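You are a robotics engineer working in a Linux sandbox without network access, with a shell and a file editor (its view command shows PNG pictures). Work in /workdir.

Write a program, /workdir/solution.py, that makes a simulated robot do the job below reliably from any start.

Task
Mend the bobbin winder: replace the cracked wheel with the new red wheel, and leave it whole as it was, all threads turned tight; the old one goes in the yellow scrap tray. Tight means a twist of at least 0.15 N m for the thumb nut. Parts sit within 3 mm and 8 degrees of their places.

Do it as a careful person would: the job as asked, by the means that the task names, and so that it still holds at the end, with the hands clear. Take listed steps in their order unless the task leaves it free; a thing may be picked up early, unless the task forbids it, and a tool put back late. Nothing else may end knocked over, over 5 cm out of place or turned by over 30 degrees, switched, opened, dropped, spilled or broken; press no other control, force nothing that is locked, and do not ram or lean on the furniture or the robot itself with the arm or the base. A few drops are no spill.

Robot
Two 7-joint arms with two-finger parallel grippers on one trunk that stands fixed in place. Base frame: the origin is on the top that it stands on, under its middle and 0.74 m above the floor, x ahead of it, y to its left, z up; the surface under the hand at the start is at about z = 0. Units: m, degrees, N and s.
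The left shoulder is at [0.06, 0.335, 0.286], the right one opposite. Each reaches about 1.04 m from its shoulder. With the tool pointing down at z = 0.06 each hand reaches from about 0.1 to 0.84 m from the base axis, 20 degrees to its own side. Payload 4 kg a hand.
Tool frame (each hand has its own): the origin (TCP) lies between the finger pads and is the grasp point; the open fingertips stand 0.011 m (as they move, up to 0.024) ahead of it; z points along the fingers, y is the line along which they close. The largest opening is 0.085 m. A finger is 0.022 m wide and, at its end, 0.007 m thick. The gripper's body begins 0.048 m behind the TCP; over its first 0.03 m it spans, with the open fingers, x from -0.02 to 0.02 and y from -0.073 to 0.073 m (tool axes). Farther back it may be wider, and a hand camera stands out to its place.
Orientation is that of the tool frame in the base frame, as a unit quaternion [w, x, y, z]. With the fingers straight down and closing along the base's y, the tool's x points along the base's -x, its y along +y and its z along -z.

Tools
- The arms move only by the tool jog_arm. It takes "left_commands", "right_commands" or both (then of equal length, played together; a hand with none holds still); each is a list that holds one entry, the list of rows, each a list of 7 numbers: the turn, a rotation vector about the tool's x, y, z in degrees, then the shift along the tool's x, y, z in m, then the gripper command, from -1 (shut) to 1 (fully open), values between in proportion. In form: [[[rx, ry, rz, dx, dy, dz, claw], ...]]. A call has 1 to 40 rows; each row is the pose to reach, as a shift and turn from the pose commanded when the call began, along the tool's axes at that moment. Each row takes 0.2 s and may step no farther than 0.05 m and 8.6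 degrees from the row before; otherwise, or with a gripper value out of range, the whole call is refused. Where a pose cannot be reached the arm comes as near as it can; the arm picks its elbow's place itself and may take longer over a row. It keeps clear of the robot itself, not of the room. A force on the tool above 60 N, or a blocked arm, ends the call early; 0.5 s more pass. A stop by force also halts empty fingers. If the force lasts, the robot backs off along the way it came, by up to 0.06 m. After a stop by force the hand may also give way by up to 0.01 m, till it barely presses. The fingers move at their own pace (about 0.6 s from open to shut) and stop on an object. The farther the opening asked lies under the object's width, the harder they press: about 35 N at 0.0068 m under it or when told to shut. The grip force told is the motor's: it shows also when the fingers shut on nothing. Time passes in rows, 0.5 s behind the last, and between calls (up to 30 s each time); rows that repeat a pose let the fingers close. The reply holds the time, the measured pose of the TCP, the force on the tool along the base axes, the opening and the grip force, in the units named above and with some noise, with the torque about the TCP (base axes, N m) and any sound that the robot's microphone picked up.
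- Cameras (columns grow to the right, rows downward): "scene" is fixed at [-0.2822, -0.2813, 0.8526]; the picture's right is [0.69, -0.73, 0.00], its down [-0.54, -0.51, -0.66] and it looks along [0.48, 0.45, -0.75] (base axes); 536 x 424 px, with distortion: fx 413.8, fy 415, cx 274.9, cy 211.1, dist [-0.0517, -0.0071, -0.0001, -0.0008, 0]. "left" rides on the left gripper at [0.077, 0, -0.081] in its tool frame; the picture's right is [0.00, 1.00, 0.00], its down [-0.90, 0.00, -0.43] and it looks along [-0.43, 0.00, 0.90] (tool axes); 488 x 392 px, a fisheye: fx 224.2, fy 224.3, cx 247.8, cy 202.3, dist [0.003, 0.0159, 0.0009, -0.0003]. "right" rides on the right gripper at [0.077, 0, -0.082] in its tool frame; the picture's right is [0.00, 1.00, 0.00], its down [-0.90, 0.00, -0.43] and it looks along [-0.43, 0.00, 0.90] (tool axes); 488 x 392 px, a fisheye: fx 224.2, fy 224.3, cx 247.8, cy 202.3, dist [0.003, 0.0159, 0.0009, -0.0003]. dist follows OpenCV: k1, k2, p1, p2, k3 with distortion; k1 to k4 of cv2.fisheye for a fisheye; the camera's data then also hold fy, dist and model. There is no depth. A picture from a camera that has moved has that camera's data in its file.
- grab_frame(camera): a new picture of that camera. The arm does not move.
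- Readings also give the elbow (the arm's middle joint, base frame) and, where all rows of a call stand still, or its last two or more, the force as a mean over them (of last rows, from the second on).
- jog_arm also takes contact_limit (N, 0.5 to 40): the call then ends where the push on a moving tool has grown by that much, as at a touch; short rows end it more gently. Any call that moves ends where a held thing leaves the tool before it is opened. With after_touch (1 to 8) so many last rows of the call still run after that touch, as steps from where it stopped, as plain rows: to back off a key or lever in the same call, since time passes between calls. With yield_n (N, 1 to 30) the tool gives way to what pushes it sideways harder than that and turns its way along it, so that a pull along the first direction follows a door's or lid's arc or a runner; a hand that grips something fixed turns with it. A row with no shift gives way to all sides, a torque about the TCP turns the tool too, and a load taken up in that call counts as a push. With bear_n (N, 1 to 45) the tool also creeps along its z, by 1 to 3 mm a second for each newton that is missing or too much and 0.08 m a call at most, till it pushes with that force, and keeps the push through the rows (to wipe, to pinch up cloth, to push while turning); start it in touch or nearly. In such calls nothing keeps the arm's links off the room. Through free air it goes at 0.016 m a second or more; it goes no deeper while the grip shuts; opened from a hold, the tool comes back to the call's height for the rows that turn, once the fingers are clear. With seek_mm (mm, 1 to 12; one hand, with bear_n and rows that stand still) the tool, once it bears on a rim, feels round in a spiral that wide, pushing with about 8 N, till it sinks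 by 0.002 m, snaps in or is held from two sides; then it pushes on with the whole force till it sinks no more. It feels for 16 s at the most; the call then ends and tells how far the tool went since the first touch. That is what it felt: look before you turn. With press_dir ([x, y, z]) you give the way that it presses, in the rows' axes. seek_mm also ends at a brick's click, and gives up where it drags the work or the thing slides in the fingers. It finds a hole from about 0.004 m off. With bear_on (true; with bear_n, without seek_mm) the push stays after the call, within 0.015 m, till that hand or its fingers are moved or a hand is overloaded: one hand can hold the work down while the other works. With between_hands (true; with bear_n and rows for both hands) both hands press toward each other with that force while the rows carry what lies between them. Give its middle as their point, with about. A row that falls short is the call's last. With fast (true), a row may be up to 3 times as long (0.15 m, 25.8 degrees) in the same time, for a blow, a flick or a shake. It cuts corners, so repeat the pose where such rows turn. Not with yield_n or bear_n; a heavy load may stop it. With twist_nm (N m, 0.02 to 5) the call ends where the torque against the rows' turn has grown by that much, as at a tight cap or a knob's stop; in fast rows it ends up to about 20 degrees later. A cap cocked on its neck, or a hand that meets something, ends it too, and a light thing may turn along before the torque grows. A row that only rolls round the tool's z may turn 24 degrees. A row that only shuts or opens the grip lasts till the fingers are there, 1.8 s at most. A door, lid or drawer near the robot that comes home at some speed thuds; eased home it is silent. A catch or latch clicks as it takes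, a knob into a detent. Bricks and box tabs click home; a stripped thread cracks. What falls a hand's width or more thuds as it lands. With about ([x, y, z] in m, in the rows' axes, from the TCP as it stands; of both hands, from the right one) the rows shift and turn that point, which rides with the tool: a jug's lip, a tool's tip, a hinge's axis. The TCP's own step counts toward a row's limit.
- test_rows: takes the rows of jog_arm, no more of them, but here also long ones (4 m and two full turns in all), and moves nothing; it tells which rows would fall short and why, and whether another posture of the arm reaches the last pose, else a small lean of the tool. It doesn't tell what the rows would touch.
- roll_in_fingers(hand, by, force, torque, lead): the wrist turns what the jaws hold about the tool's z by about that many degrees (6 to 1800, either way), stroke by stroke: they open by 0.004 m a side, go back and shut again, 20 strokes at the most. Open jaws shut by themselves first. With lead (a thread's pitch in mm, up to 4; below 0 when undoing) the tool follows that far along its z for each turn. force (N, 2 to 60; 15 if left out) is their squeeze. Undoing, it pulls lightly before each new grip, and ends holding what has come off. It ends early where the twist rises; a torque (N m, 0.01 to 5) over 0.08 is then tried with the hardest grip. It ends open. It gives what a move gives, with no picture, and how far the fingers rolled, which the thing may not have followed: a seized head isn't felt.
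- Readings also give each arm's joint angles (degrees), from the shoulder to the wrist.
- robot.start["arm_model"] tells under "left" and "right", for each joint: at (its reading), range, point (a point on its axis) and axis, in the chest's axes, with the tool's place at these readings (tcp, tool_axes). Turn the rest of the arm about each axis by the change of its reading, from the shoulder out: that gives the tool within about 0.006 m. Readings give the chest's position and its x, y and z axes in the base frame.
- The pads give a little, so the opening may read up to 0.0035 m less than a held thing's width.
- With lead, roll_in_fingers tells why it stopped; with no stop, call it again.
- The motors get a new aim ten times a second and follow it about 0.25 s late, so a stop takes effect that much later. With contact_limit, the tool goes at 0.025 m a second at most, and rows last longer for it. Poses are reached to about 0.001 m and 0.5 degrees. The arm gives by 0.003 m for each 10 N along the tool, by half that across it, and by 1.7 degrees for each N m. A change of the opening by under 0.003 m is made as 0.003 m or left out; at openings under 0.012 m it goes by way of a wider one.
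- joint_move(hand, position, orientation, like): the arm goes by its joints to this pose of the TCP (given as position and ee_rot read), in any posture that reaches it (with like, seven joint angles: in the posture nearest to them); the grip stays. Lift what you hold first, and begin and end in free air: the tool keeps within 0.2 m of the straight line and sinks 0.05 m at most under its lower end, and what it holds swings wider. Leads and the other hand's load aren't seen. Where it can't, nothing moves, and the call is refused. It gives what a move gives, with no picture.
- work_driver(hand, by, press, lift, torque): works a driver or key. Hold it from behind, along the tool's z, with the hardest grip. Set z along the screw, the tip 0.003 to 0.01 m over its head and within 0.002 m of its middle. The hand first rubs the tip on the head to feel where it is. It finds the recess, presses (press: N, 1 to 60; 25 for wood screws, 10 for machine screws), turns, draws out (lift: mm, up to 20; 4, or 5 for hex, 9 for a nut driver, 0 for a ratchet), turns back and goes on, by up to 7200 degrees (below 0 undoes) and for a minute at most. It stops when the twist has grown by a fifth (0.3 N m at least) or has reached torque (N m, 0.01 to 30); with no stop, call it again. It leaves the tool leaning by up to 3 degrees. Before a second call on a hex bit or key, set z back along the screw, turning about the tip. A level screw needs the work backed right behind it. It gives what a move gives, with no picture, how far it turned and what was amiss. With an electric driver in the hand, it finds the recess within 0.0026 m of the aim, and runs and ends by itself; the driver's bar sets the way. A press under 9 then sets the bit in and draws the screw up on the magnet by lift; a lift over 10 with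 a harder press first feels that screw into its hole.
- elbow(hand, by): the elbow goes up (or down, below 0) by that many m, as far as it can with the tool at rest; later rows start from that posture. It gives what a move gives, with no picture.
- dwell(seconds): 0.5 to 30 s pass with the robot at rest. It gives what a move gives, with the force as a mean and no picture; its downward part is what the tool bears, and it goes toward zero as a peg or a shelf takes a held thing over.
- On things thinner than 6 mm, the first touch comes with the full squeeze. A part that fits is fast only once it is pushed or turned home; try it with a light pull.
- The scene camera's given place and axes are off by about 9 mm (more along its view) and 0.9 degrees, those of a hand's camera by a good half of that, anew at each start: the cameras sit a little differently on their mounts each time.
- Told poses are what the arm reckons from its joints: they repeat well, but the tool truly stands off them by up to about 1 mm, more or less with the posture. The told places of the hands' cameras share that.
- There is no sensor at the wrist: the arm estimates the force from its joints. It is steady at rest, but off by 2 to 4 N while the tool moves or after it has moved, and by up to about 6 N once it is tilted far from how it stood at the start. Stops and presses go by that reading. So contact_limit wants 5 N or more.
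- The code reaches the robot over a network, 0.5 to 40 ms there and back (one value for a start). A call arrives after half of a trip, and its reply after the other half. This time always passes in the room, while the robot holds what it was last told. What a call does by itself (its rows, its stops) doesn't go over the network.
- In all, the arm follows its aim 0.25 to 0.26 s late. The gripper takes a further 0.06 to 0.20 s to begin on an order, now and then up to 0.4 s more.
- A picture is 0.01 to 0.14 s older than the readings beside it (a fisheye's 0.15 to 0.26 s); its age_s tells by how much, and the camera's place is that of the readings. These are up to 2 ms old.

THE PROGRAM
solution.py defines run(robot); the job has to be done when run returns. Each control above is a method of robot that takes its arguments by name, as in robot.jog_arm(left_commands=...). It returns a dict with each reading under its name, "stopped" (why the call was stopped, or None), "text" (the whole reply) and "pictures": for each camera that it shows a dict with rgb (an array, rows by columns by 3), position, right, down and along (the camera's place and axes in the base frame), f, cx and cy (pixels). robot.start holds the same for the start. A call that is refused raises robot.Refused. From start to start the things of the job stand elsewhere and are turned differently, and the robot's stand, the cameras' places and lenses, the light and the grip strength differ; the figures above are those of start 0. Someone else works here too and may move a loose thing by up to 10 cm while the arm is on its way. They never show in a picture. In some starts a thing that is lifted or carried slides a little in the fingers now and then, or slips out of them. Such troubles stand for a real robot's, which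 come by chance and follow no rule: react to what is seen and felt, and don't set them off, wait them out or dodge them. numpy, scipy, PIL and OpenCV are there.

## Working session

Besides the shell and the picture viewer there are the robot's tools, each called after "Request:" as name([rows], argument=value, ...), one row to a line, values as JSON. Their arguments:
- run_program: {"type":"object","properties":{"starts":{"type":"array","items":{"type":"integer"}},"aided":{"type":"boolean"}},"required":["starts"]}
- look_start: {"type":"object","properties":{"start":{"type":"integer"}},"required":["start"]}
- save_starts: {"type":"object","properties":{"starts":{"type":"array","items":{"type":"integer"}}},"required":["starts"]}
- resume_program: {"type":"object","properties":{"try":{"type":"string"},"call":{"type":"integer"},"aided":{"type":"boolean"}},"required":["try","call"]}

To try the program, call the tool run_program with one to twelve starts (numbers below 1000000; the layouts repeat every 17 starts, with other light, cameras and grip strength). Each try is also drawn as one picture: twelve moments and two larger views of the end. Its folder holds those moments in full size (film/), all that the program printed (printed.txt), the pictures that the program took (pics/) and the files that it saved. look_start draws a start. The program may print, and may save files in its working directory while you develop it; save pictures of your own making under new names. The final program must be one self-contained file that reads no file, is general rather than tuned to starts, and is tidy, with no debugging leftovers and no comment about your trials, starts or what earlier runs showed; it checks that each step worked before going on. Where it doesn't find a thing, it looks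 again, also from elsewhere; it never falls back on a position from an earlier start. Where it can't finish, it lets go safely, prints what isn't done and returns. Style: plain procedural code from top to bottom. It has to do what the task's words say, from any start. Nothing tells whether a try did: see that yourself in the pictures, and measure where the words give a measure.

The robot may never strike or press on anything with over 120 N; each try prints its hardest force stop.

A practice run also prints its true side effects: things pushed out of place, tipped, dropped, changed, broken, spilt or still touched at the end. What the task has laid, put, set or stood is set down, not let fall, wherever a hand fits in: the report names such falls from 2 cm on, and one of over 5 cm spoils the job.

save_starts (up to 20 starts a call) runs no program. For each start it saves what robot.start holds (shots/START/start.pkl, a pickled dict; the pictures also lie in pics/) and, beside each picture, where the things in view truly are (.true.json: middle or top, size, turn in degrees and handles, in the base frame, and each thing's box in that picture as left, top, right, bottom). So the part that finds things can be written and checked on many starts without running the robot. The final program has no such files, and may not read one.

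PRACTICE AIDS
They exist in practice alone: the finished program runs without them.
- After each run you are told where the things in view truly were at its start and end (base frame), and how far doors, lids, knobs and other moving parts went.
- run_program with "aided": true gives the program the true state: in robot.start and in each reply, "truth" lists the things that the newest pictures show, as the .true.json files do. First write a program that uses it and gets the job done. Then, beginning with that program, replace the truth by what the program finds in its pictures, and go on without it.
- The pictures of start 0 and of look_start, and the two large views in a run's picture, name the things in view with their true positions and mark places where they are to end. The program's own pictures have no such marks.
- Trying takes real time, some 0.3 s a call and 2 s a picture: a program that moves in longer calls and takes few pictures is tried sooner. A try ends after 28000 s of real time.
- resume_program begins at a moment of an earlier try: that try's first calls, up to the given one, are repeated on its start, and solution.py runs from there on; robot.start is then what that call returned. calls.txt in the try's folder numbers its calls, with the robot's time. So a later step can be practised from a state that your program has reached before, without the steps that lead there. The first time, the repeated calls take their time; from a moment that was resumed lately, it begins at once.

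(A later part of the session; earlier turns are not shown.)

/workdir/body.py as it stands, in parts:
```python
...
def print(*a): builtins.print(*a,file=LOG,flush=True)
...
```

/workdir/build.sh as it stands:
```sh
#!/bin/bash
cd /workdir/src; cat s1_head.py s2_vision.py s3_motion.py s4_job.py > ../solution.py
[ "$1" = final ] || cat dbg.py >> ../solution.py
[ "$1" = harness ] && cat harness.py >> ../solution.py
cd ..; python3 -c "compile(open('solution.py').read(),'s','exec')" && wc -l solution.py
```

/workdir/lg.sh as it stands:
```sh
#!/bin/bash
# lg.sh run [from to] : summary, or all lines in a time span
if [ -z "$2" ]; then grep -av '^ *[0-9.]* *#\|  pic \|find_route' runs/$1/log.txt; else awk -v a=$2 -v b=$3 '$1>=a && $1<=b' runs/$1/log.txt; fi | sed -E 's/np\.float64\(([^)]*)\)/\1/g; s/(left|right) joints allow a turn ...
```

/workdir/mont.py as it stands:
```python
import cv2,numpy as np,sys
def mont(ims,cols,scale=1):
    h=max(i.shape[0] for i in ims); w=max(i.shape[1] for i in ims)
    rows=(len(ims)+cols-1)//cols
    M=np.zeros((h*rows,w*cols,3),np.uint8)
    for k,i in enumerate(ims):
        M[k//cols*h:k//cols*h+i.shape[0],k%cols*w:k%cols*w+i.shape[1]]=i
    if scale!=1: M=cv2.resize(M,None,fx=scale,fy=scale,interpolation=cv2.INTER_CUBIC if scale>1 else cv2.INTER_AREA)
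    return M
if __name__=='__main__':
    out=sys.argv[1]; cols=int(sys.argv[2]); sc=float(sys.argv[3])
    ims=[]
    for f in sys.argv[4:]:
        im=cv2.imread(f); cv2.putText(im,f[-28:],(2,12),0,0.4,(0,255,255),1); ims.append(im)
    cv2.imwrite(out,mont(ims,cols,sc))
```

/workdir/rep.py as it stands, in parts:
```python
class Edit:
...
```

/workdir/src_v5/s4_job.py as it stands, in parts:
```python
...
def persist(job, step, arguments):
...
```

```bash
cd /workdir; W=190 ./lg.sh 021_start206 320 345 | grep -av '  pic\|approach\|find_route' | cut -c1-175 | tail -14; echo ...;  W=190 ./lg.sh 021_start206 655 700 | grep -av '  pic\|find_route' | cut -c1-175 | head -30
```

```text
 329.8   #164 l jog 5  [0.2837, -0.1695, 0.1604, 0.0, 0.2] w 0.0852 0.0 F [-1.4, -0.1, 0.4] el [0.14, 0.07, 0.61]  J[280.0, -150.0]
 331.9   #167 l jog 7  [0.2643, -0.1697, 0.16, -45.0, -0.0] w 0.0852 0.1 F [0.9, 0.5, 1.1] el [0.16, 0.09, 0.62]  J[240.0, -190.0]
 333.8   #168 l jog 7  [0.2438, -0.1708, 0.1595, 269.8, -0.2] w 0.0852 0.1 F [-0.4, -0.6, 0.8] el [0.18, 0.1, 0.62]  J[200.0, -230.0]
 336.0   #171 l jog 7  [0.4042, -0.2505, 0.16, 240.1, 0.2] w 0.0852 0.0 F [-2.3, 1.5, -0.5] el [0.28, 0.04, 0.5]  J[130.0, -240.0]
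 336.0 search_table ('second nut', 0, [0.3275, -0.2268, 0.0, 0.0], 0.32, 'TRUE [0.327, -0.226] z[0.0, 0.015] yaw 28.0 tilt 0 d=[0.5, -0.8]') 
 336.0 search_table ('second nut', 90, [0.328, -0.2278, 0.0, 99.3], 0.18, 'TRUE [0.327, -0.226] z[0.0, 0.015] yaw 28.0 tilt 0 d=[1.0, -1.8]') 
 336.0 search_heaps ('second nut', [0.3275, -0.2268, 0.03, 0.0], -0.65, '.0, 0.015] yaw 28.0 tilt 0 d=[0.5, -0.8]') 
 336.0 search_all ('second nut', 0, [0.3275, -0.2268, 0.0, 0.0], 0.32, 'TRUE [0.327, -0.226] z[0.0, 0.015] yaw 28.0 tilt 0 d=[0.5, -0.8]') 
 338.1   #174 l jog 4  [0.3676, -0.2622, 0.1596, 237.8, -0.1] w 0.0415 0.0 F [-1.2, -1.2, -0.3] el [0.26, 0.03, 0.5]  J[130.0, -250.0]
 339.4   #175 l jog 4  [0.3237, -0.2307, 0.0908, 225.2, -0.1] w 0.0415 0.1 F [-1.1, -1.3, -0.2] el [0.26, 0.05, 0.53]  J[130.0, -270.0]
 340.5   #176 l jog 3  [0.3242, -0.2298, 0.0515, 224.7, -0.1] w 0.0415 0.0 F [-2.5, 0.5, -0.2] el [0.26, 0.04, 0.51]  J[130.0, -270.0]
 342.4   #177 l jog 7 {'contact_limit': 8} [0.3242, -0.2303, 0.0264, 225.2, -0.1] w 0.0415 0.1 F [0.0, -1.1, 0.2] el [0.27, 0.03, 0.5]  J[130.0, -270.0]
 343.6   #178 l jog 1  [0.3242, -0.2304, 0.0264, 225.2, -0.1] w 0.0257 25.4 F [0.0, -1.1, 0.2] el [0.27, 0.03, 0.5]  J[130.0, -270.0]
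 343.6 hold second nut [-4.9  0.  26.4] pitch 0.0 -> 0 askew
...
 660.8   #344 l rol 0 {'by': 60, 'force': 25, 'torque': 0.19, 'lead': 1.0} [0.1655, -0.1882, 0.0696, -0.5, -0.1] w 0.0396 0.0 F [-1.2, -0.1, 0.4] el [0.11, 0.04, 0.59] STOP th
 660.8 twist_reaches True {'first nut': -29.597776500251484} TRUE [0.167, -0.188] z[0.043, 0.057] yaw 135.0 tilt 0 d=[-0.8, -0.1] 
 662.3   #346 l jog 5  [0.1652, -0.1884, 0.1196, -0.5, -0.1] w 0.0396 0.1 F [-0.5, 0.9, 1.4] el [0.1, 0.06, 0.61]  J[300.0, -120.0]
 662.3 ===== put_back ('second nut',) real 824
 664.5   #348 l jog 8  [0.2167, -0.2089, 0.1102, -45.0, -0.1] w 0.0425 0.0 F [1.2, 0.2, -1.2] el [0.16, 0.05, 0.58]  J[240.0, -180.0]
 666.4   #349 l jog 7  [0.2687, -0.2303, 0.0995, -89.6, -0.2] w 0.0425 0.0 F [-2.3, 0.3, 1.7] el [0.22, 0.04, 0.55]  J[190.0, -220.0]
 668.3   #350 l jog 7  [0.3203, -0.2509, 0.0907, 225.9, -0.0] w 0.0425 0.0 F [0.5, -0.1, -0.3] el [0.27, 0.04, 0.51]  J[130.0, -260.0]
 669.3   #351 l elb 0 {'by': 0.3} [0.3201, -0.2511, 0.0912, 225.9, 0.0] w 0.0425 0.0 F [-0.5, 1.3, 0.3] el [0.25, 0.03, 0.52]  left hand out of reach, approached as far as the
 669.3 approach left [0.3204, -0.2514, 0.0267, 585.7, 0.0] 
 669.3 search_table ('second nut', 0, [0.3194, -0.2525, 0.0, 0.0], 0.16, 'TRUE [0.319, -0.253] z[0.0, 0.015] yaw 30.0 tilt 0 d=[0.4, 0.5]') 
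 670.5   #353 l jog 3  [0.3192, -0.2525, 0.0516, 225.9, -0.0] w 0.0425 0.1 F [-2.0, 0.1, 0.7] el [0.26, 0.02, 0.5]  J[130.0, -270.0]
 672.4   #354 l jog 7 {'contact_limit': 8} [0.3194, -0.2527, 0.0268, 225.4, -0.0] w 0.0425 0.2 F [-1.9, -0.7, 1.1] el [0.26, 0.02, 0.48]  J[130.0, -270.0]
 674.0   #355 l jog 1  [0.3193, -0.2526, 0.0268, 225.4, -0.0] w 0.0 20.3 F [-1.9, -0.8, 1.1] el [0.26, 0.02, 0.48]  J[130.0, -270.0]
 675.1   #356 l jog 1  [0.3193, -0.2526, 0.0268, 225.4, -0.0] w 0.042 0.1 F [-1.9, -0.8, 1.1] el [0.26, 0.02, 0.48]  J[130.0, -270.0]
 675.1 !! Setback the second nut was not between the fingers in close_on
 677.2   #357 l jog 8  [0.3195, -0.2521, 0.1202, 225.4, 0.0] w 0.042 0.1 F [0.6, 0.9, 1.6] el [0.25, 0.04, 0.53]  J[130.0, -260.0]
 679.9   #359 l jog 8  [0.3065, -0.2395, 0.1339, -89.5, 0.2] w 0.0852 0.0 F [1.2, -0.9, -0.6] el [0.22, 0.04, 0.55]  J[180.0, -220.0]
 681.8   #360 l jog 7  [0.2925, -0.2258, 0.1464, -44.6, -0.0] w 0.0852 0.0 F [-0.9, -0.5, 1.2] el [0.19, 0.05, 0.57]  J[220.0, -180.0]
 683.7   #361 l jog 7  [0.2791, -0.2127, 0.1599, 0.0, 0.1] w 0.0852 0.0 F [-2.1, 0.4, -0.5] el [0.15, 0.05, 0.58]  J[270.0, -130.0]
 683.7 approach left [0.2794, -0.2125, 0.16, 0.0, 0.0] 
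 685.8   #364 l jog 7  [0.2593, -0.1925, 0.1609, -45.1, 0.1] w 0.0852 0.0 F [0.4, 0.7, -0.7] el [0.16, 0.08, 0.6]  J[230.0, -190.0]
 687.7   #365 l jog 7  [0.2399, -0.1725, 0.1599, 270.0, -0.2] w 0.0852 0.0 F [-0.1, 0.2, 0.3] el [0.18, 0.1, 0.62]  J[200.0, -230.0]
 687.7 approach left [0.2394, -0.1725, 0.16, 270.0, 0.0] 
 690.3   #368 l jog 9  [0.2791, -0.2921, 0.1594, -30.3, -0.2] w 0.0852 0.1 F [-1.1, 1.9, 1.4] el [0.18, -0.0, 0.52]  J[230.0, -150.0]
 690.3 approach left [0.2794, -0.2925, 0.16, 330.0, 0.0] 
 690.3 search_table ('second nut', 0, [0.3656, -0.2795, 0.0, 0.0], 0.42, 'TRUE [0.364, -0.28] z[0.0, 0.015] yaw 29.0 tilt 0 d=[1.6, 0.5]') 
 690.3 search_table ('second nut', 90, [0.3654, -0.2805, 0.0, 77.8], 0.25, 'TRUE [0.364, -0.28] z[0.0, 0.015] yaw 29.0 tilt 0 d=[1.4, -0.5]') 
 690.3 search_heaps ('second nut', [0.3656, -0.2795, 0.03, 0.0], -0.65, '0.0, 0.015] yaw 29.0 tilt 0 d=[1.6, 0.5]') 
 690.3 search_all ('second nut', 0, [0.3656, -0.2795, 0.0, 0.0], 0.42, 'TRUE [0.364, -0.28] z[0.0, 0.015] yaw 29.0 tilt 0 d=[1.6, 0.5]') 
 693.4   #371 l jog 9  [0.324, -0.2849, 0.1258, -82.6, -0.0] w 0.042 0.2 F [0.2, -1.7, 0.4] el [0.22, 0.01, 0.5]  J[170.0, -200.0]
```

```bash
cd /workdir; cat > /tmp/e.py <<'EOF'
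from rep import Edit
e=Edit('s4_job.py')
e('''def persist(job, step, arguments):
    for job.setbacks''','''def persist(job, step, arguments):
    """Do a step, and after a setback take it up again from how things then are."""
    for job.setbacks''')
e('''            trouble = setback
''','''            print(f"Setback: {setback}.")
            trouble = setback
''')
EOF
PYTHONPATH=. python3 /tmp/e.py; ./build.sh final; awk 'length>120' solution.py; python3 fake.py 3:1 12 | cut -c1-90; rm -rf src_v5; cp -r src src_v5; md5sum solution.py
```

```text
1473 solution.py
3 1 OK t 622 cpu 3/7 pics 19 gap (0.0022, 'scrap', [0.147, -0.136, 0.029, 45.0, -7.0]) dow
12 0 OK t 660 cpu 3/9 pics 20 gap (0.0025, 'scrap', [0.421, -0.499, 0.029, 15.0, 0.0]) dow
a8d8e430149236326e03fc20972e6094  solution.py
```

Request:
run_program(starts=[216,217,218,219,220,340,342,351,356,5004,77777,912345])

```text
start 216: the program ran to its end; ended at 891 s after 418 calls; force stops 0; side effects: none; picture: runs/022_start216/film.png
truly, at the start (base frame, m): drive wheel middle [0.21, -0.231, 0.034], turned -45.0 degrees; red wheel middle [0.047, -0.17, 0.006], turned 28.0 degrees; winder cover middle [0.23, -0.252, 0.039], turned -45.0 degrees; crank wheel middle [0.21, -0.231, 0.06], turned -45.0 degrees; orange bobbin middle [0.261, -0.282, 0.05], turned -45.0 degrees; thumb nut middle [0.167, -0.188, 0.05], turned -45.0 degrees; thumb nut middle [0.294, -0.315, 0.05], turned -45.0 degrees; cracked wheel middle [0.242, -0.263, 0.02], turned -45.0 degrees; winder scrap top [0.421, -0.499, 0.004], turned -45.0 degrees; leaflet middle [0.386, -0.111, 0.133], turned -38.0 degrees; yellow scrap tray middle [0.421, -0.499, 0.013], turned -45.0 degrees
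truly, at the end (base frame, m): drive wheel middle [0.21, -0.231, 0.034], turned -45.0 degrees; winding spindle middle [0.26, -0.282, 0.035], turned -45.0 degrees; red wheel middle [0.242, -0.263, 0.02], turned 73.0 degrees; winder cover middle [0.23, -0.251, 0.038], turned -45.0 degrees; crank wheel middle [0.209, -0.231, 0.06], turned -45.0 degrees; orange bobbin middle [0.261, -0.282, 0.05], turned -45.0 degrees; thumb nut middle [0.167, -0.188, 0.05], turned 10.0 degrees; thumb nut middle [0.294, -0.315, 0.05], turned 23.0 degrees; cracked wheel middle [0.42, -0.496, 0.01], turned -106.0 degrees; winder scrap top [0.421, -0.499, 0.004], turned -45.0 degrees; leaflet middle [0.386, -0.111, 0.133], turned -38.0 degrees; yellow scrap tray middle [0.421, -0.499, 0.013], turned -45.0 degrees
Setback: the red wheel was not between the fingers.
The winder is mended and the cracked wheel is in the tray.

start 217: the program ran to its end; ended at 861 s after 410 calls; force stops 0; side effects: none; picture: runs/022_start217/film.png
truly, at the start (base frame, m): drive wheel middle [0.21, -0.231, 0.034], turned -45.0 degrees; red wheel middle [0.157, -0.094, 0.006], turned 34.0 degrees; winder cover middle [0.231, -0.252, 0.039], turned -45.0 degrees; crank wheel middle [0.21, -0.231, 0.06], turned -45.0 degrees; orange bobbin middle [0.261, -0.282, 0.05], turned -45.0 degrees; thumb nut middle [0.167, -0.188, 0.05], turned -45.0 degrees; thumb nut middle [0.294, -0.315, 0.05], turned -45.0 degrees; cracked wheel middle [0.242, -0.263, 0.02], turned -45.0 degrees; winder scrap top [0.421, -0.499, 0.004], turned -45.0 degrees; leaflet middle [0.493, -0.141, 0.133], turned -60.0 degrees; yellow scrap tray middle [0.421, -0.499, 0.013], turned -45.0 degrees
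truly, at the end (base frame, m): drive wheel middle [0.21, -0.231, 0.034], turned -45.0 degrees; winding spindle middle [0.261, -0.282, 0.035], turned -45.0 degrees; red wheel middle [0.242, -0.263, 0.02], turned 124.0 degrees; winder cover middle [0.231, -0.252, 0.038], turned -45.0 degrees; crank wheel middle [0.21, -0.232, 0.06], turned -45.0 degrees; orange bobbin middle [0.261, -0.282, 0.05], turned -45.0 degrees; thumb nut middle [0.167, -0.188, 0.05], turned 79.0 degrees; thumb nut middle [0.294, -0.315, 0.05], turned 104.0 degrees; cracked wheel middle [0.413, -0.492, 0.01], turned 2.0 degrees; winder scrap top [0.421, -0.499, 0.004], turned -45.0 degrees; leaflet middle [0.493, -0.141, 0.133], turned -60.0 degrees; yellow scrap tray middle [0.421, -0.499, 0.013], turned -45.0 degrees
Setback: the first nut slipped out of the fingers.
The winder is mended and the cracked wheel is in the tray.

start 218: the program ran to its end; ended at 811 s after 380 calls; force stops 0; side effects: none; picture: runs/022_start218/film.png
truly, at the start (base frame, m): drive wheel middle [0.185, 0.188, 0.034], turned -90.0 degrees; winding spindle middle [0.185, 0.116, 0.035], turned -90.0 degrees; red wheel middle [0.049, 0.192, 0.006], turned 152.0 degrees; winder cover middle [0.185, 0.159, 0.039], turned -90.0 degrees; crank wheel middle [0.185, 0.188, 0.06], turned -90.0 degrees; orange bobbin middle [0.185, 0.116, 0.05], turned -90.0 degrees; thumb nut middle [0.185, 0.249, 0.05], turned -90.0 degrees; thumb nut middle [0.185, 0.069, 0.05], turned -90.0 degrees; cracked wheel middle [0.185, 0.143, 0.02], turned -90.0 degrees; winder scrap top [0.145, -0.15, 0.004], turned -90.0 degrees; leaflet middle [0.494, 0.206, 0.133], turned -86.0 degrees; yellow scrap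 tray middle [0.145, -0.15, 0.013], turned -90.0 degrees
truly, at the end (base frame, m): drive wheel middle [0.185, 0.188, 0.034], turned -90.0 degrees; winding spindle middle [0.185, 0.116, 0.035], turned -90.0 degrees; red wheel middle [0.185, 0.142, 0.02], turned 106.0 degrees; winder cover middle [0.185, 0.158, 0.038], turned -90.0 degrees; crank wheel middle [0.185, 0.188, 0.06], turned -90.0 degrees; orange bobbin middle [0.185, 0.117, 0.05], turned -76.0 degrees; thumb nut middle [0.185, 0.249, 0.05], turned -37.0 degrees; thumb nut middle [0.185, 0.069, 0.05], turned -6.0 degrees; cracked wheel middle [0.149, -0.139, 0.01], turned -135.0 degrees; winder scrap top [0.145, -0.15, 0.004], turned -90.0 degrees; leaflet middle [0.494, 0.206, 0.133], turned -86.0 degrees
The winder is mended and the cracked wheel is in the tray.

start 219: the program ran to its end; ended at 861 s after 395 calls; force stops 0; side effects: none; picture: runs/022_start219/film.png
truly, at the start (base frame, m): drive wheel middle [0.21, -0.231, 0.034], turned -45.0 degrees; red wheel middle [0.08, -0.096, 0.006], turned -12.0 degrees; winder cover middle [0.23, -0.252, 0.039], turned -45.0 degrees; crank wheel middle [0.21, -0.231, 0.06], turned -45.0 degrees; orange bobbin middle [0.261, -0.282, 0.05], turned -45.0 degrees; thumb nut middle [0.167, -0.188, 0.05], turned -45.0 degrees; thumb nut middle [0.294, -0.315, 0.05], turned -45.0 degrees; cracked wheel middle [0.242, -0.263, 0.02], turned -45.0 degrees; winder scrap top [0.284, -0.416, 0.004], turned -63.0 degrees; leaflet middle [0.451, -0.039, 0.133], turned -34.0 degrees; yellow scrap tray middle [0.284, -0.416, 0.013], turned -63.0 degrees
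truly, at the end (base frame, m): drive wheel middle [0.21, -0.231, 0.034], turned -44.0 degrees; red wheel middle [0.242, -0.263, 0.02], turned 69.0 degrees; winder cover middle [0.231, -0.251, 0.038], turned -45.0 degrees; crank wheel middle [0.21, -0.231, 0.06], turned -44.0 degrees; orange bobbin middle [0.261, -0.282, 0.05], turned -45.0 degrees; thumb nut middle [0.167, -0.188, 0.05], turned 9.0 degrees; thumb nut middle [0.294, -0.315, 0.05], turned 20.0 degrees; cracked wheel middle [0.279, -0.405, 0.01], turned -107.0 degrees; winder scrap top [0.284, -0.416, 0.004], turned -63.0 degrees; leaflet middle [0.451, -0.039, 0.133], turned -34.0 degrees; yellow scrap tray middle [0.284, -0.416, 0.013], turned -63.0 degrees
Setback: the red wheel slipped out of the fingers.
The winder is mended and the cracked wheel is in the tray.

start 220: the program ran to its end; ended at 724 s after 436 calls; force stops 0; side effects: none; picture: runs/022_start220/film.png
truly, at the start (base frame, m): drive wheel middle [0.21, -0.231, 0.034], turned -45.0 degrees; red wheel middle [0.065, -0.193, 0.006], turned 80.0 degrees; winder cover middle [0.23, -0.252, 0.039], turned -45.0 degrees; crank wheel middle [0.21, -0.231, 0.06], turned -45.0 degrees; orange bobbin middle [0.261, -0.282, 0.05], turned -45.0 degrees; thumb nut middle [0.167, -0.188, 0.05], turned -45.0 degrees; thumb nut middle [0.294, -0.315, 0.05], turned -45.0 degrees; cracked wheel middle [0.242, -0.263, 0.02], turned -45.0 degrees; winder scrap top [0.311, -0.409, 0.004], turned -171.0 degrees; leaflet middle [0.349, -0.142, 0.133], turned -45.0 degrees; yellow scrap tray middle [0.311, -0.409, 0.013], turned -171.0 degrees
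truly, at the end (base frame, m): drive wheel middle [0.21, -0.231, 0.034], turned -45.0 degrees; winding spindle middle [0.26, -0.282, 0.035], turned -45.0 degrees; red wheel middle [0.168, -0.132, 0.006], turned -82.0 degrees; winder cover middle [0.02, -0.132, 0.005], turned -135.0 degrees; crank wheel middle [0.108, -0.132, 0.016], turned 0.0 degrees; orange bobbin middle [0.184, -0.357, 0.006], turned -45.0 degrees; thumb nut middle [0.185, -0.312, 0.007], turned 30.0 degrees; thumb nut middle [0.124, 0.077, 0.007], turned -44.0 degrees; cracked wheel middle [0.31, -0.408, 0.01], turned -74.0 degrees; winder scrap top [0.311, -0.409, 0.004], turned -171.0 degrees; leaflet middle [0.349, -0.142, 0.133], turned -45.0 degrees; yellow scrap tray middle [0.311, -0.409, 0.013], turned -171.0 degrees
Setback: the cover slipped out of the fingers.
Setback: the red wheel slipped out of the fingers.
Setback: the red wheel was not between the fingers.
Setback: the red wheel was not between the fingers.
Setback: the red wheel was not between the fingers.
Setback: the red wheel was not between the fingers.
Setback: the red wheel was not between the fingers.
Setback: the red wheel was not between the fingers.
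Setback: the red wheel was not between the fingers.
Setback: the red wheel was not between the fingers.
Setback: the red wheel was not between the fingers.
Stopped because the red wheel was not between the fingers. Not done: fit the red wheel; fit the cover; fit the first nut; fit the second nut; fit the crank; fit the bobbin.

start 340: the program ran to its end; ended at 891 s after 433 calls; force stops 0; side effects: none; picture: runs/022_start340/film.png
truly, at the start (base frame, m): drive wheel middle [0.185, 0.188, 0.034], turned -90.0 degrees; winding spindle middle [0.185, 0.116, 0.035], turned -90.0 degrees; red wheel middle [0.1, 0.186, 0.006], turned -117.0 degrees; winder cover middle [0.185, 0.159, 0.039], turned -90.0 degrees; crank wheel middle [0.185, 0.188, 0.06], turned -90.0 degrees; orange bobbin middle [0.185, 0.116, 0.05], turned -90.0 degrees; thumb nut middle [0.185, 0.249, 0.05], turned -90.0 degrees; thumb nut middle [0.185, 0.069, 0.05], turned -90.0 degrees; cracked wheel middle [0.185, 0.143, 0.02], turned -90.0 degrees; winder scrap top [0.145, -0.15, 0.004], turned -90.0 degrees; leaflet middle [0.5, 0.103, 0.133], turned -87.0 degrees; yellow scrap tray middle [0.145, -0.15, 0.013], turned -90.0 degrees
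truly, at the end (base frame, m): drive wheel middle [0.185, 0.188, 0.034], turned -90.0 degrees; winding spindle middle [0.185, 0.117, 0.035], turned -95.0 degrees; red wheel middle [0.185, 0.143, 0.02], turned -58.0 degrees; winder cover middle [0.185, 0.16, 0.038], turned -90.0 degrees; crank wheel middle [0.185, 0.188, 0.06], turned -90.0 degrees; orange bobbin middle [0.185, 0.117, 0.05], turned -76.0 degrees; thumb nut middle [0.185, 0.249, 0.05], turned -41.0 degrees; thumb nut middle [0.185, 0.069, 0.05], turned -13.0 degrees; cracked wheel middle [0.149, -0.14, 0.01], turned -135.0 degrees; winder scrap top [0.145, -0.15, 0.004], turned -90.0 degrees; leaflet middle [0.5, 0.103, 0.133], turned -87.0 degrees
Setback: the red wheel does not sit right.
The winder is mended and the cracked wheel is in the tray.

start 342: the program ran to its end; ended at 845 s after 388 calls; force stops 0; side effects: none; picture: runs/022_start342/film.png
truly, at the start (base frame, m): drive wheel middle [0.21, -0.231, 0.034], turned -45.0 degrees; winding spindle middle [0.261, -0.282, 0.035], turned -45.0 degrees; red wheel middle [0.073, -0.126, 0.006], turned 15.0 degrees; winder cover middle [0.231, -0.252, 0.039], turned -45.0 degrees; crank wheel middle [0.21, -0.231, 0.06], turned -45.0 degrees; orange bobbin middle [0.261, -0.282, 0.05], turned -45.0 degrees; thumb nut middle [0.167, -0.188, 0.05], turned -45.0 degrees; thumb nut middle [0.294, -0.315, 0.05], turned -45.0 degrees; cracked wheel middle [0.242, -0.263, 0.02], turned -45.0 degrees; winder scrap top [0.367, -0.378, 0.004], turned 32.0 degrees; leaflet middle [0.371, -0.116, 0.133], turned -45.0 degrees; yellow scrap tray middle [0.367, -0.378, 0.013], turned 32.0 degrees
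truly, at the end (base frame, m): drive wheel middle [0.21, -0.231, 0.034], turned -45.0 degrees; red wheel middle [0.242, -0.263, 0.02], turned 105.0 degrees; winder cover middle [0.231, -0.253, 0.038], turned -45.0 degrees; crank wheel middle [0.21, -0.231, 0.06], turned -45.0 degrees; orange bobbin middle [0.261, -0.282, 0.05], turned -45.0 degrees; thumb nut middle [0.167, -0.188, 0.05], turned 112.0 degrees; thumb nut middle [0.294, -0.315, 0.05], turned 25.0 degrees; cracked wheel middle [0.365, -0.375, 0.01], turned -59.0 degrees; winder scrap top [0.367, -0.378, 0.004], turned 32.0 degrees; leaflet middle [0.371, -0.116, 0.133], turned -45.0 degrees; yellow scrap tray middle [0.367, -0.378, 0.013], turned 32.0 degrees
The winder is mended and the cracked wheel is in the tray.

start 351: the program ran to its end; ended at 907 s after 426 calls; force stops 0; side effects: none; picture: runs/022_start351/film.png
truly, at the start (base frame, m): drive wheel middle [0.21, -0.231, 0.034], turned -45.0 degrees; red wheel middle [0.172, -0.412, 0.006], turned 58.0 degrees; winder cover middle [0.23, -0.252, 0.039], turned -45.0 degrees; crank wheel middle [0.21, -0.231, 0.06], turned -45.0 degrees; orange bobbin middle [0.261, -0.282, 0.05], turned -45.0 degrees; thumb nut middle [0.167, -0.188, 0.05], turned -45.0 degrees; thumb nut middle [0.294, -0.315, 0.05], turned -45.0 degrees; cracked wheel middle [0.242, -0.263, 0.02], turned -45.0 degrees; winder scrap top [0.421, -0.499, 0.004], turned -45.0 degrees; leaflet middle [0.328, -0.098, 0.133], turned -36.0 degrees; yellow scrap tray middle [0.421, -0.499, 0.013], turned -45.0 degrees
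truly, at the end (base frame, m): drive wheel middle [0.21, -0.231, 0.034], turned -45.0 degrees; red wheel middle [0.242, -0.263, 0.02], turned 121.0 degrees; winder cover middle [0.23, -0.252, 0.038], turned -45.0 degrees; crank wheel middle [0.21, -0.232, 0.06], turned -45.0 degrees; orange bobbin middle [0.261, -0.282, 0.05], turned -45.0 degrees; thumb nut middle [0.167, -0.188, 0.05], turned 149.0 degrees; thumb nut middle [0.294, -0.315, 0.05], turned 23.0 degrees; cracked wheel middle [0.417, -0.494, 0.01], turned -61.0 degrees; winder scrap top [0.421, -0.499, 0.004], turned -45.0 degrees; leaflet middle [0.328, -0.098, 0.133], turned -36.0 degrees; yellow scrap tray middle [0.421, -0.499, 0.013], turned -45.0 degrees
The winder is mended and the cracked wheel is in the tray.

start 356: the program ran to its end; ended at 898 s after 421 calls; force stops 0; side effects: none; picture: runs/022_start356/film.png
truly, at the start (base frame, m): drive wheel middle [0.21, -0.231, 0.034], turned -45.0 degrees; red wheel middle [0.065, -0.193, 0.006], turned 80.0 degrees; winder cover middle [0.23, -0.252, 0.039], turned -45.0 degrees; crank wheel middle [0.21, -0.231, 0.06], turned -45.0 degrees; orange bobbin middle [0.261, -0.282, 0.05], turned -45.0 degrees; thumb nut middle [0.167, -0.188, 0.05], turned -45.0 degrees; thumb nut middle [0.294, -0.315, 0.05], turned -45.0 degrees; cracked wheel middle [0.242, -0.263, 0.02], turned -45.0 degrees; winder scrap top [0.311, -0.409, 0.004], turned -171.0 degrees; leaflet middle [0.349, -0.142, 0.133], turned -45.0 degrees; yellow scrap tray middle [0.311, -0.409, 0.013], turned -171.0 degrees
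truly, at the end (base frame, m): drive wheel middle [0.21, -0.231, 0.034], turned -45.0 degrees; red wheel middle [0.242, -0.263, 0.02], turned 79.0 degrees; winder cover middle [0.231, -0.252, 0.038], turned -45.0 degrees; crank wheel middle [0.21, -0.232, 0.06], turned -46.0 degrees; orange bobbin middle [0.261, -0.282, 0.05], turned -45.0 degrees; thumb nut middle [0.167, -0.188, 0.05], turned 16.0 degrees; thumb nut middle [0.294, -0.315, 0.05], turned 24.0 degrees; cracked wheel middle [0.315, -0.407, 0.01], turned -76.0 degrees; winder scrap top [0.311, -0.409, 0.004], turned -171.0 degrees; leaflet middle [0.349, -0.142, 0.133], turned -45.0 degrees; yellow scrap tray middle [0.311, -0.409, 0.013], turned -171.0 degrees
Setback: the bobbin slipped out of the fingers.
The winder is mended and the cracked wheel is in the tray.

start 5004: the program ran to its end; ended at 975 s after 462 calls; force stops 0; side effects: none; picture: runs/022_start5004/film.png
truly, at the start (base frame, m): drive wheel middle [0.21, -0.231, 0.034], turned -45.0 degrees; red wheel middle [0.263, -0.176, 0.006], turned -139.0 degrees; winder cover middle [0.231, -0.252, 0.039], turned -45.0 degrees; crank wheel middle [0.21, -0.231, 0.06], turned -45.0 degrees; orange bobbin middle [0.261, -0.282, 0.05], turned -45.0 degrees; thumb nut middle [0.167, -0.188, 0.05], turned -45.0 degrees; thumb nut middle [0.294, -0.315, 0.05], turned -45.0 degrees; cracked wheel middle [0.242, -0.263, 0.02], turned -45.0 degrees; winder scrap top [0.421, -0.499, 0.004], turned -45.0 degrees; yellow scrap tray middle [0.421, -0.499, 0.013], turned -45.0 degrees; leaflet middle [0.352, -0.044, 0.133], turned -48.0 degrees
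truly, at the end (base frame, m): drive wheel middle [0.21, -0.231, 0.034], turned -46.0 degrees; red wheel middle [0.242, -0.263, 0.02], turned -64.0 degrees; winder cover middle [0.231, -0.252, 0.038], turned -45.0 degrees; crank wheel middle [0.21, -0.231, 0.06], turned -46.0 degrees; orange bobbin middle [0.26, -0.282, 0.05], turned -45.0 degrees; thumb nut middle [0.167, -0.188, 0.05], turned 130.0 degrees; thumb nut middle [0.294, -0.315, 0.05], turned 87.0 degrees; cracked wheel middle [0.417, -0.493, 0.01], turned -81.0 degrees; winder scrap top [0.421, -0.498, 0.004], turned -45.0 degrees; leaflet middle [0.352, -0.044, 0.133], turned -48.0 degrees; yellow scrap tray middle [0.421, -0.498, 0.013], turned -45.0 degrees
Setback: the second nut slipped out of the fingers.
Setback: the first nut was not between the fingers.
The winder is mended and the cracked wheel is in the tray.

start 77777: the program ran to its end; ended at 854 s after 384 calls; force stops 0; side effects: none; picture: runs/022_start77777/film.png
truly, at the start (base frame, m): drive wheel middle [0.21, -0.231, 0.034], turned -45.0 degrees; red wheel middle [0.073, -0.126, 0.006], turned 15.0 degrees; winder cover middle [0.231, -0.252, 0.039], turned -45.0 degrees; crank wheel middle [0.21, -0.231, 0.06], turned -45.0 degrees; orange bobbin middle [0.261, -0.282, 0.05], turned -45.0 degrees; thumb nut middle [0.167, -0.188, 0.05], turned -45.0 degrees; thumb nut middle [0.294, -0.315, 0.05], turned -45.0 degrees; cracked wheel middle [0.242, -0.263, 0.02], turned -45.0 degrees; winder scrap top [0.367, -0.378, 0.004], turned 32.0 degrees; yellow scrap tray middle [0.367, -0.378, 0.013], turned 32.0 degrees; leaflet middle [0.371, -0.116, 0.133], turned -45.0 degrees
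truly, at the end (base frame, m): drive wheel middle [0.21, -0.231, 0.034], turned -44.0 degrees; winding spindle middle [0.261, -0.282, 0.035], turned -45.0 degrees; red wheel middle [0.242, -0.263, 0.02], turned 104.0 degrees; winder cover middle [0.231, -0.252, 0.038], turned -45.0 degrees; crank wheel middle [0.21, -0.231, 0.06], turned -46.0 degrees; orange bobbin middle [0.261, -0.283, 0.05], turned -45.0 degrees; thumb nut middle [0.167, -0.188, 0.05], turned 118.0 degrees; thumb nut middle [0.294, -0.315, 0.05], turned 24.0 degrees; cracked wheel middle [0.363, -0.379, 0.01], turned -60.0 degrees; winder scrap top [0.367, -0.378, 0.004], turned 32.0 degrees; leaflet middle [0.371, -0.116, 0.133], turned -45.0 degrees; yellow scrap tray middle [0.367, -0.378, 0.013], turned 32.0 degrees
The winder is mended and the cracked wheel is in the tray.

start 912345: the program ran to its end; ended at 888 s after 416 calls; force stops 0; side effects: none; picture: runs/022_start912345/film.png
truly, at the start (base frame, m): drive wheel middle [0.21, -0.231, 0.034], turned -45.0 degrees; red wheel middle [0.263, -0.176, 0.006], turned -139.0 degrees; winder cover middle [0.23, -0.252, 0.039], turned -45.0 degrees; crank wheel middle [0.21, -0.231, 0.06], turned -45.0 degrees; orange bobbin middle [0.261, -0.282, 0.05], turned -45.0 degrees; thumb nut middle [0.167, -0.188, 0.05], turned -45.0 degrees; thumb nut middle [0.294, -0.315, 0.05], turned -45.0 degrees; cracked wheel middle [0.242, -0.263, 0.02], turned -45.0 degrees; winder scrap top [0.421, -0.499, 0.004], turned -45.0 degrees; leaflet middle [0.352, -0.044, 0.133], turned -48.0 degrees; yellow scrap tray middle [0.421, -0.499, 0.013], turned -45.0 degrees
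truly, at the end (base frame, m): drive wheel middle [0.21, -0.231, 0.034], turned -45.0 degrees; winding spindle middle [0.261, -0.282, 0.035], turned -45.0 degrees; red wheel middle [0.242, -0.263, 0.02], turned -64.0 degrees; winder cover middle [0.231, -0.252, 0.038], turned -45.0 degrees; crank wheel middle [0.21, -0.231, 0.06], turned -45.0 degrees; orange bobbin middle [0.261, -0.282, 0.05], turned -45.0 degrees; thumb nut middle [0.167, -0.188, 0.05], turned 28.0 degrees; thumb nut middle [0.294, -0.315, 0.05], turned 20.0 degrees; cracked wheel middle [0.416, -0.498, 0.01], turned -69.0 degrees; winder scrap top [0.421, -0.499, 0.004], turned -45.0 degrees; leaflet middle [0.352, -0.044, 0.133], turned -48.0 degrees; yellow scrap tray middle [0.421, -0.499, 0.013], turned -45.0 degrees
Setback: the cracked wheel was not between the fingers.
The winder is mended and the cracked wheel is in the tray.
```

```bash
cd /workdir; grep -a grab_frame runs/022_start220/calls.txt | awk '{printf "%s@%s ",$1,$2}'; echo; ls runs/022_start220/pics/*.png | sed 's/.*\///' | tr '\n' ' '
```

```text
7@9.2 11@13.1 16@17.9 20@23.5 23@25.1 27@29.0 31@32.9 170@348.4 173@350.9 176@353.2 197@410.9 201@413.9 205@417.9 229@452.5 233@459.2 237@464.3 250@481.1 254@485.1 257@487.0 270@505.9 275@512.2 279@517.0 290@533.0 295@538.7 299@543.5 313@563.8 319@571.0 323@575.0 334@590.8 338@595.0 341@597.5 356@620.1 360@625.0 363@626.7 373@639.5 377@644.3 381@648.0 396@671.3 402@678.3 406@683.1 419@702.5 423@705.1 426@707.6 
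000_left.png 000_right.png 000_scene.png 008_left.png 013_left.png 019_left.png 024_left.png 027_left.png 032_left.png 036_left.png 207_left.png 210_left.png 213_left.png 236_left.png 240_left.png 244_left.png 270_left.png 274_left.png 278_left.png 292_left.png 296_left.png 299_left.png 313_left.png 318_left.png 322_left.png 334_left.png 339_left.png 343_left.png 358_left.png 364_left.png 368_left.png 380_left.png 384_left.png 387_left.png 403_left.png 407_left.png 410_left.png 420_left.png 424_left.png 428_left.png 444_left.png 450_left.png 454_left.png 468_left.png 472_left.png 475_left.png 
```

```bash
cd /workdir; python3 mont.py v/m.png 3 1.0 runs/022_start220/pics/{270,274,278,292,296,299}_left.png; sed -n 218,228p runs/022_start220/calls.txt | tr '\n' ';'
```

```text
218 438.1 s jog_arm;219 440.5 s jog_arm;220 441.5 s elbow;221 442.4 s jog_arm;222 444.5 s jog_arm;223 446.1 s jog_arm;224 447.8 s jog_arm;225 448.7 s jog_arm;226 448.8 s test_rows;227 450.2 s jog_arm;228 452.5 s jog_arm;
```

View /workdir/v/m.png

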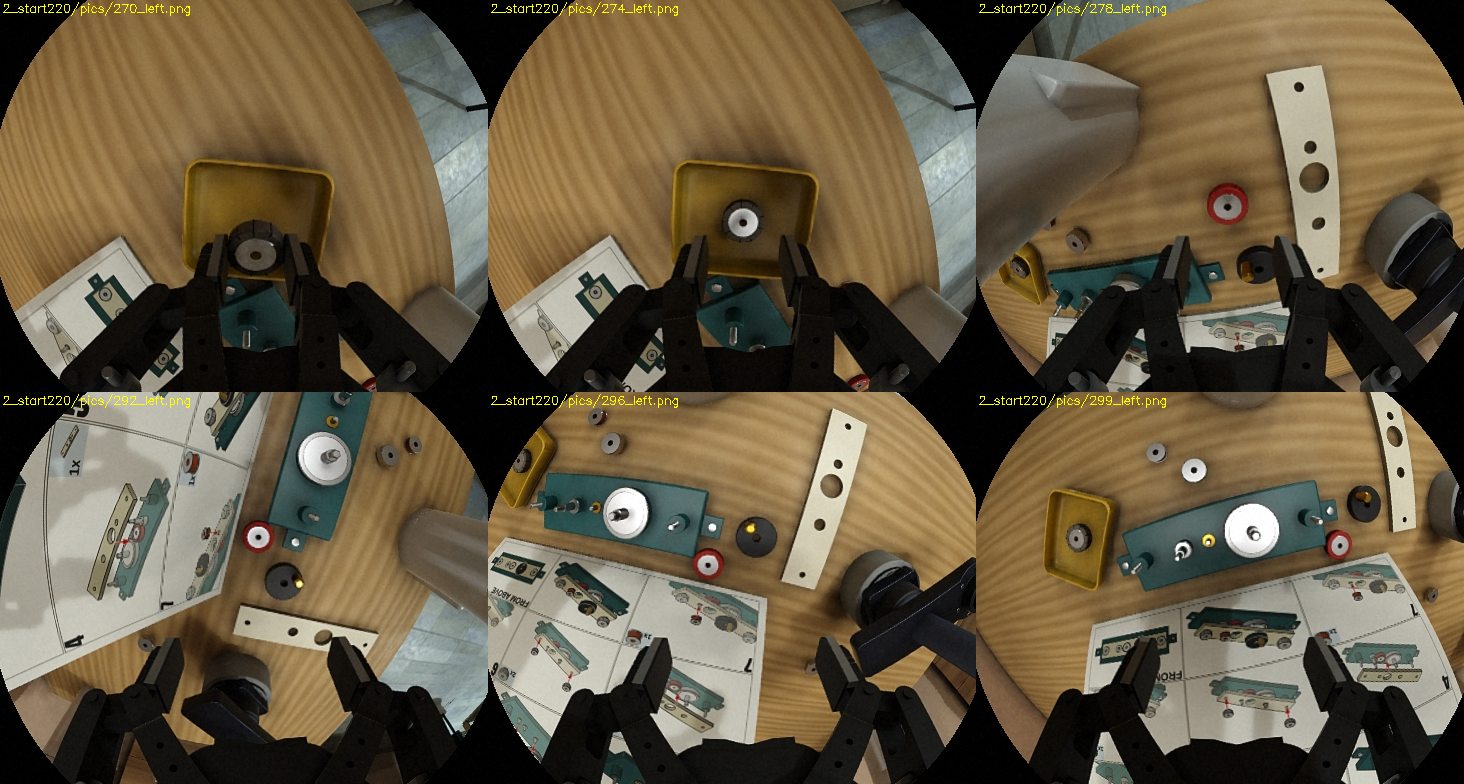

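```bash
cd /workdir && md5sum solution.py && wc -l solution.py src/*.py && ls && ls -d */ && cat build.sh
```

```text
a8d8e430149236326e03fc20972e6094  solution.py
  1473 solution.py
    90 src/dbg.py
    57 src/harness.py
    16 src/s1_head.py
   240 src/s2_vision.py
   431 src/s3_motion.py
   786 src/s4_job.py
  3093 total
body.py
build.sh
cam.py
col.py
dev.py
ev.py
fa.sh
fake.py
lay.py
lg.sh
lib0.py
mont.py
pics
rep.py
runs
shots
show.sh
shw.sh
solution.py
src
src_v1
src_v2
src_v3
src_v4
src_v5
start0
stress.sh
t1.py
t10.py
t11.py
t12.py
t13.py
t14.py
t15.py
t16.py
t17.py
t18.py
t19.py
t2.py
t20.py
t21.py
t22.py
t23.py
t24.py
t25.py
t26.py
t3.py
t4.py
t5.py
t6.py
t7.py
t8.py
t9.py
t9b.py
t9c.py
v
pics/
runs/
shots/
src/
src_v1/
src_v2/
src_v3/
src_v4/
src_v5/
start0/
v/
#!/bin/bash
cd /workdir/src; cat s1_head.py s2_vision.py s3_motion.py s4_job.py > ../solution.py
[ "$1" = final ] || cat dbg.py >> ../solution.py
[ "$1" = harness ] && cat harness.py >> ../solution.py
cd ..; python3 -c "compile(open('solution.py').read(),'s','exec')" && wc -l solution.py
```

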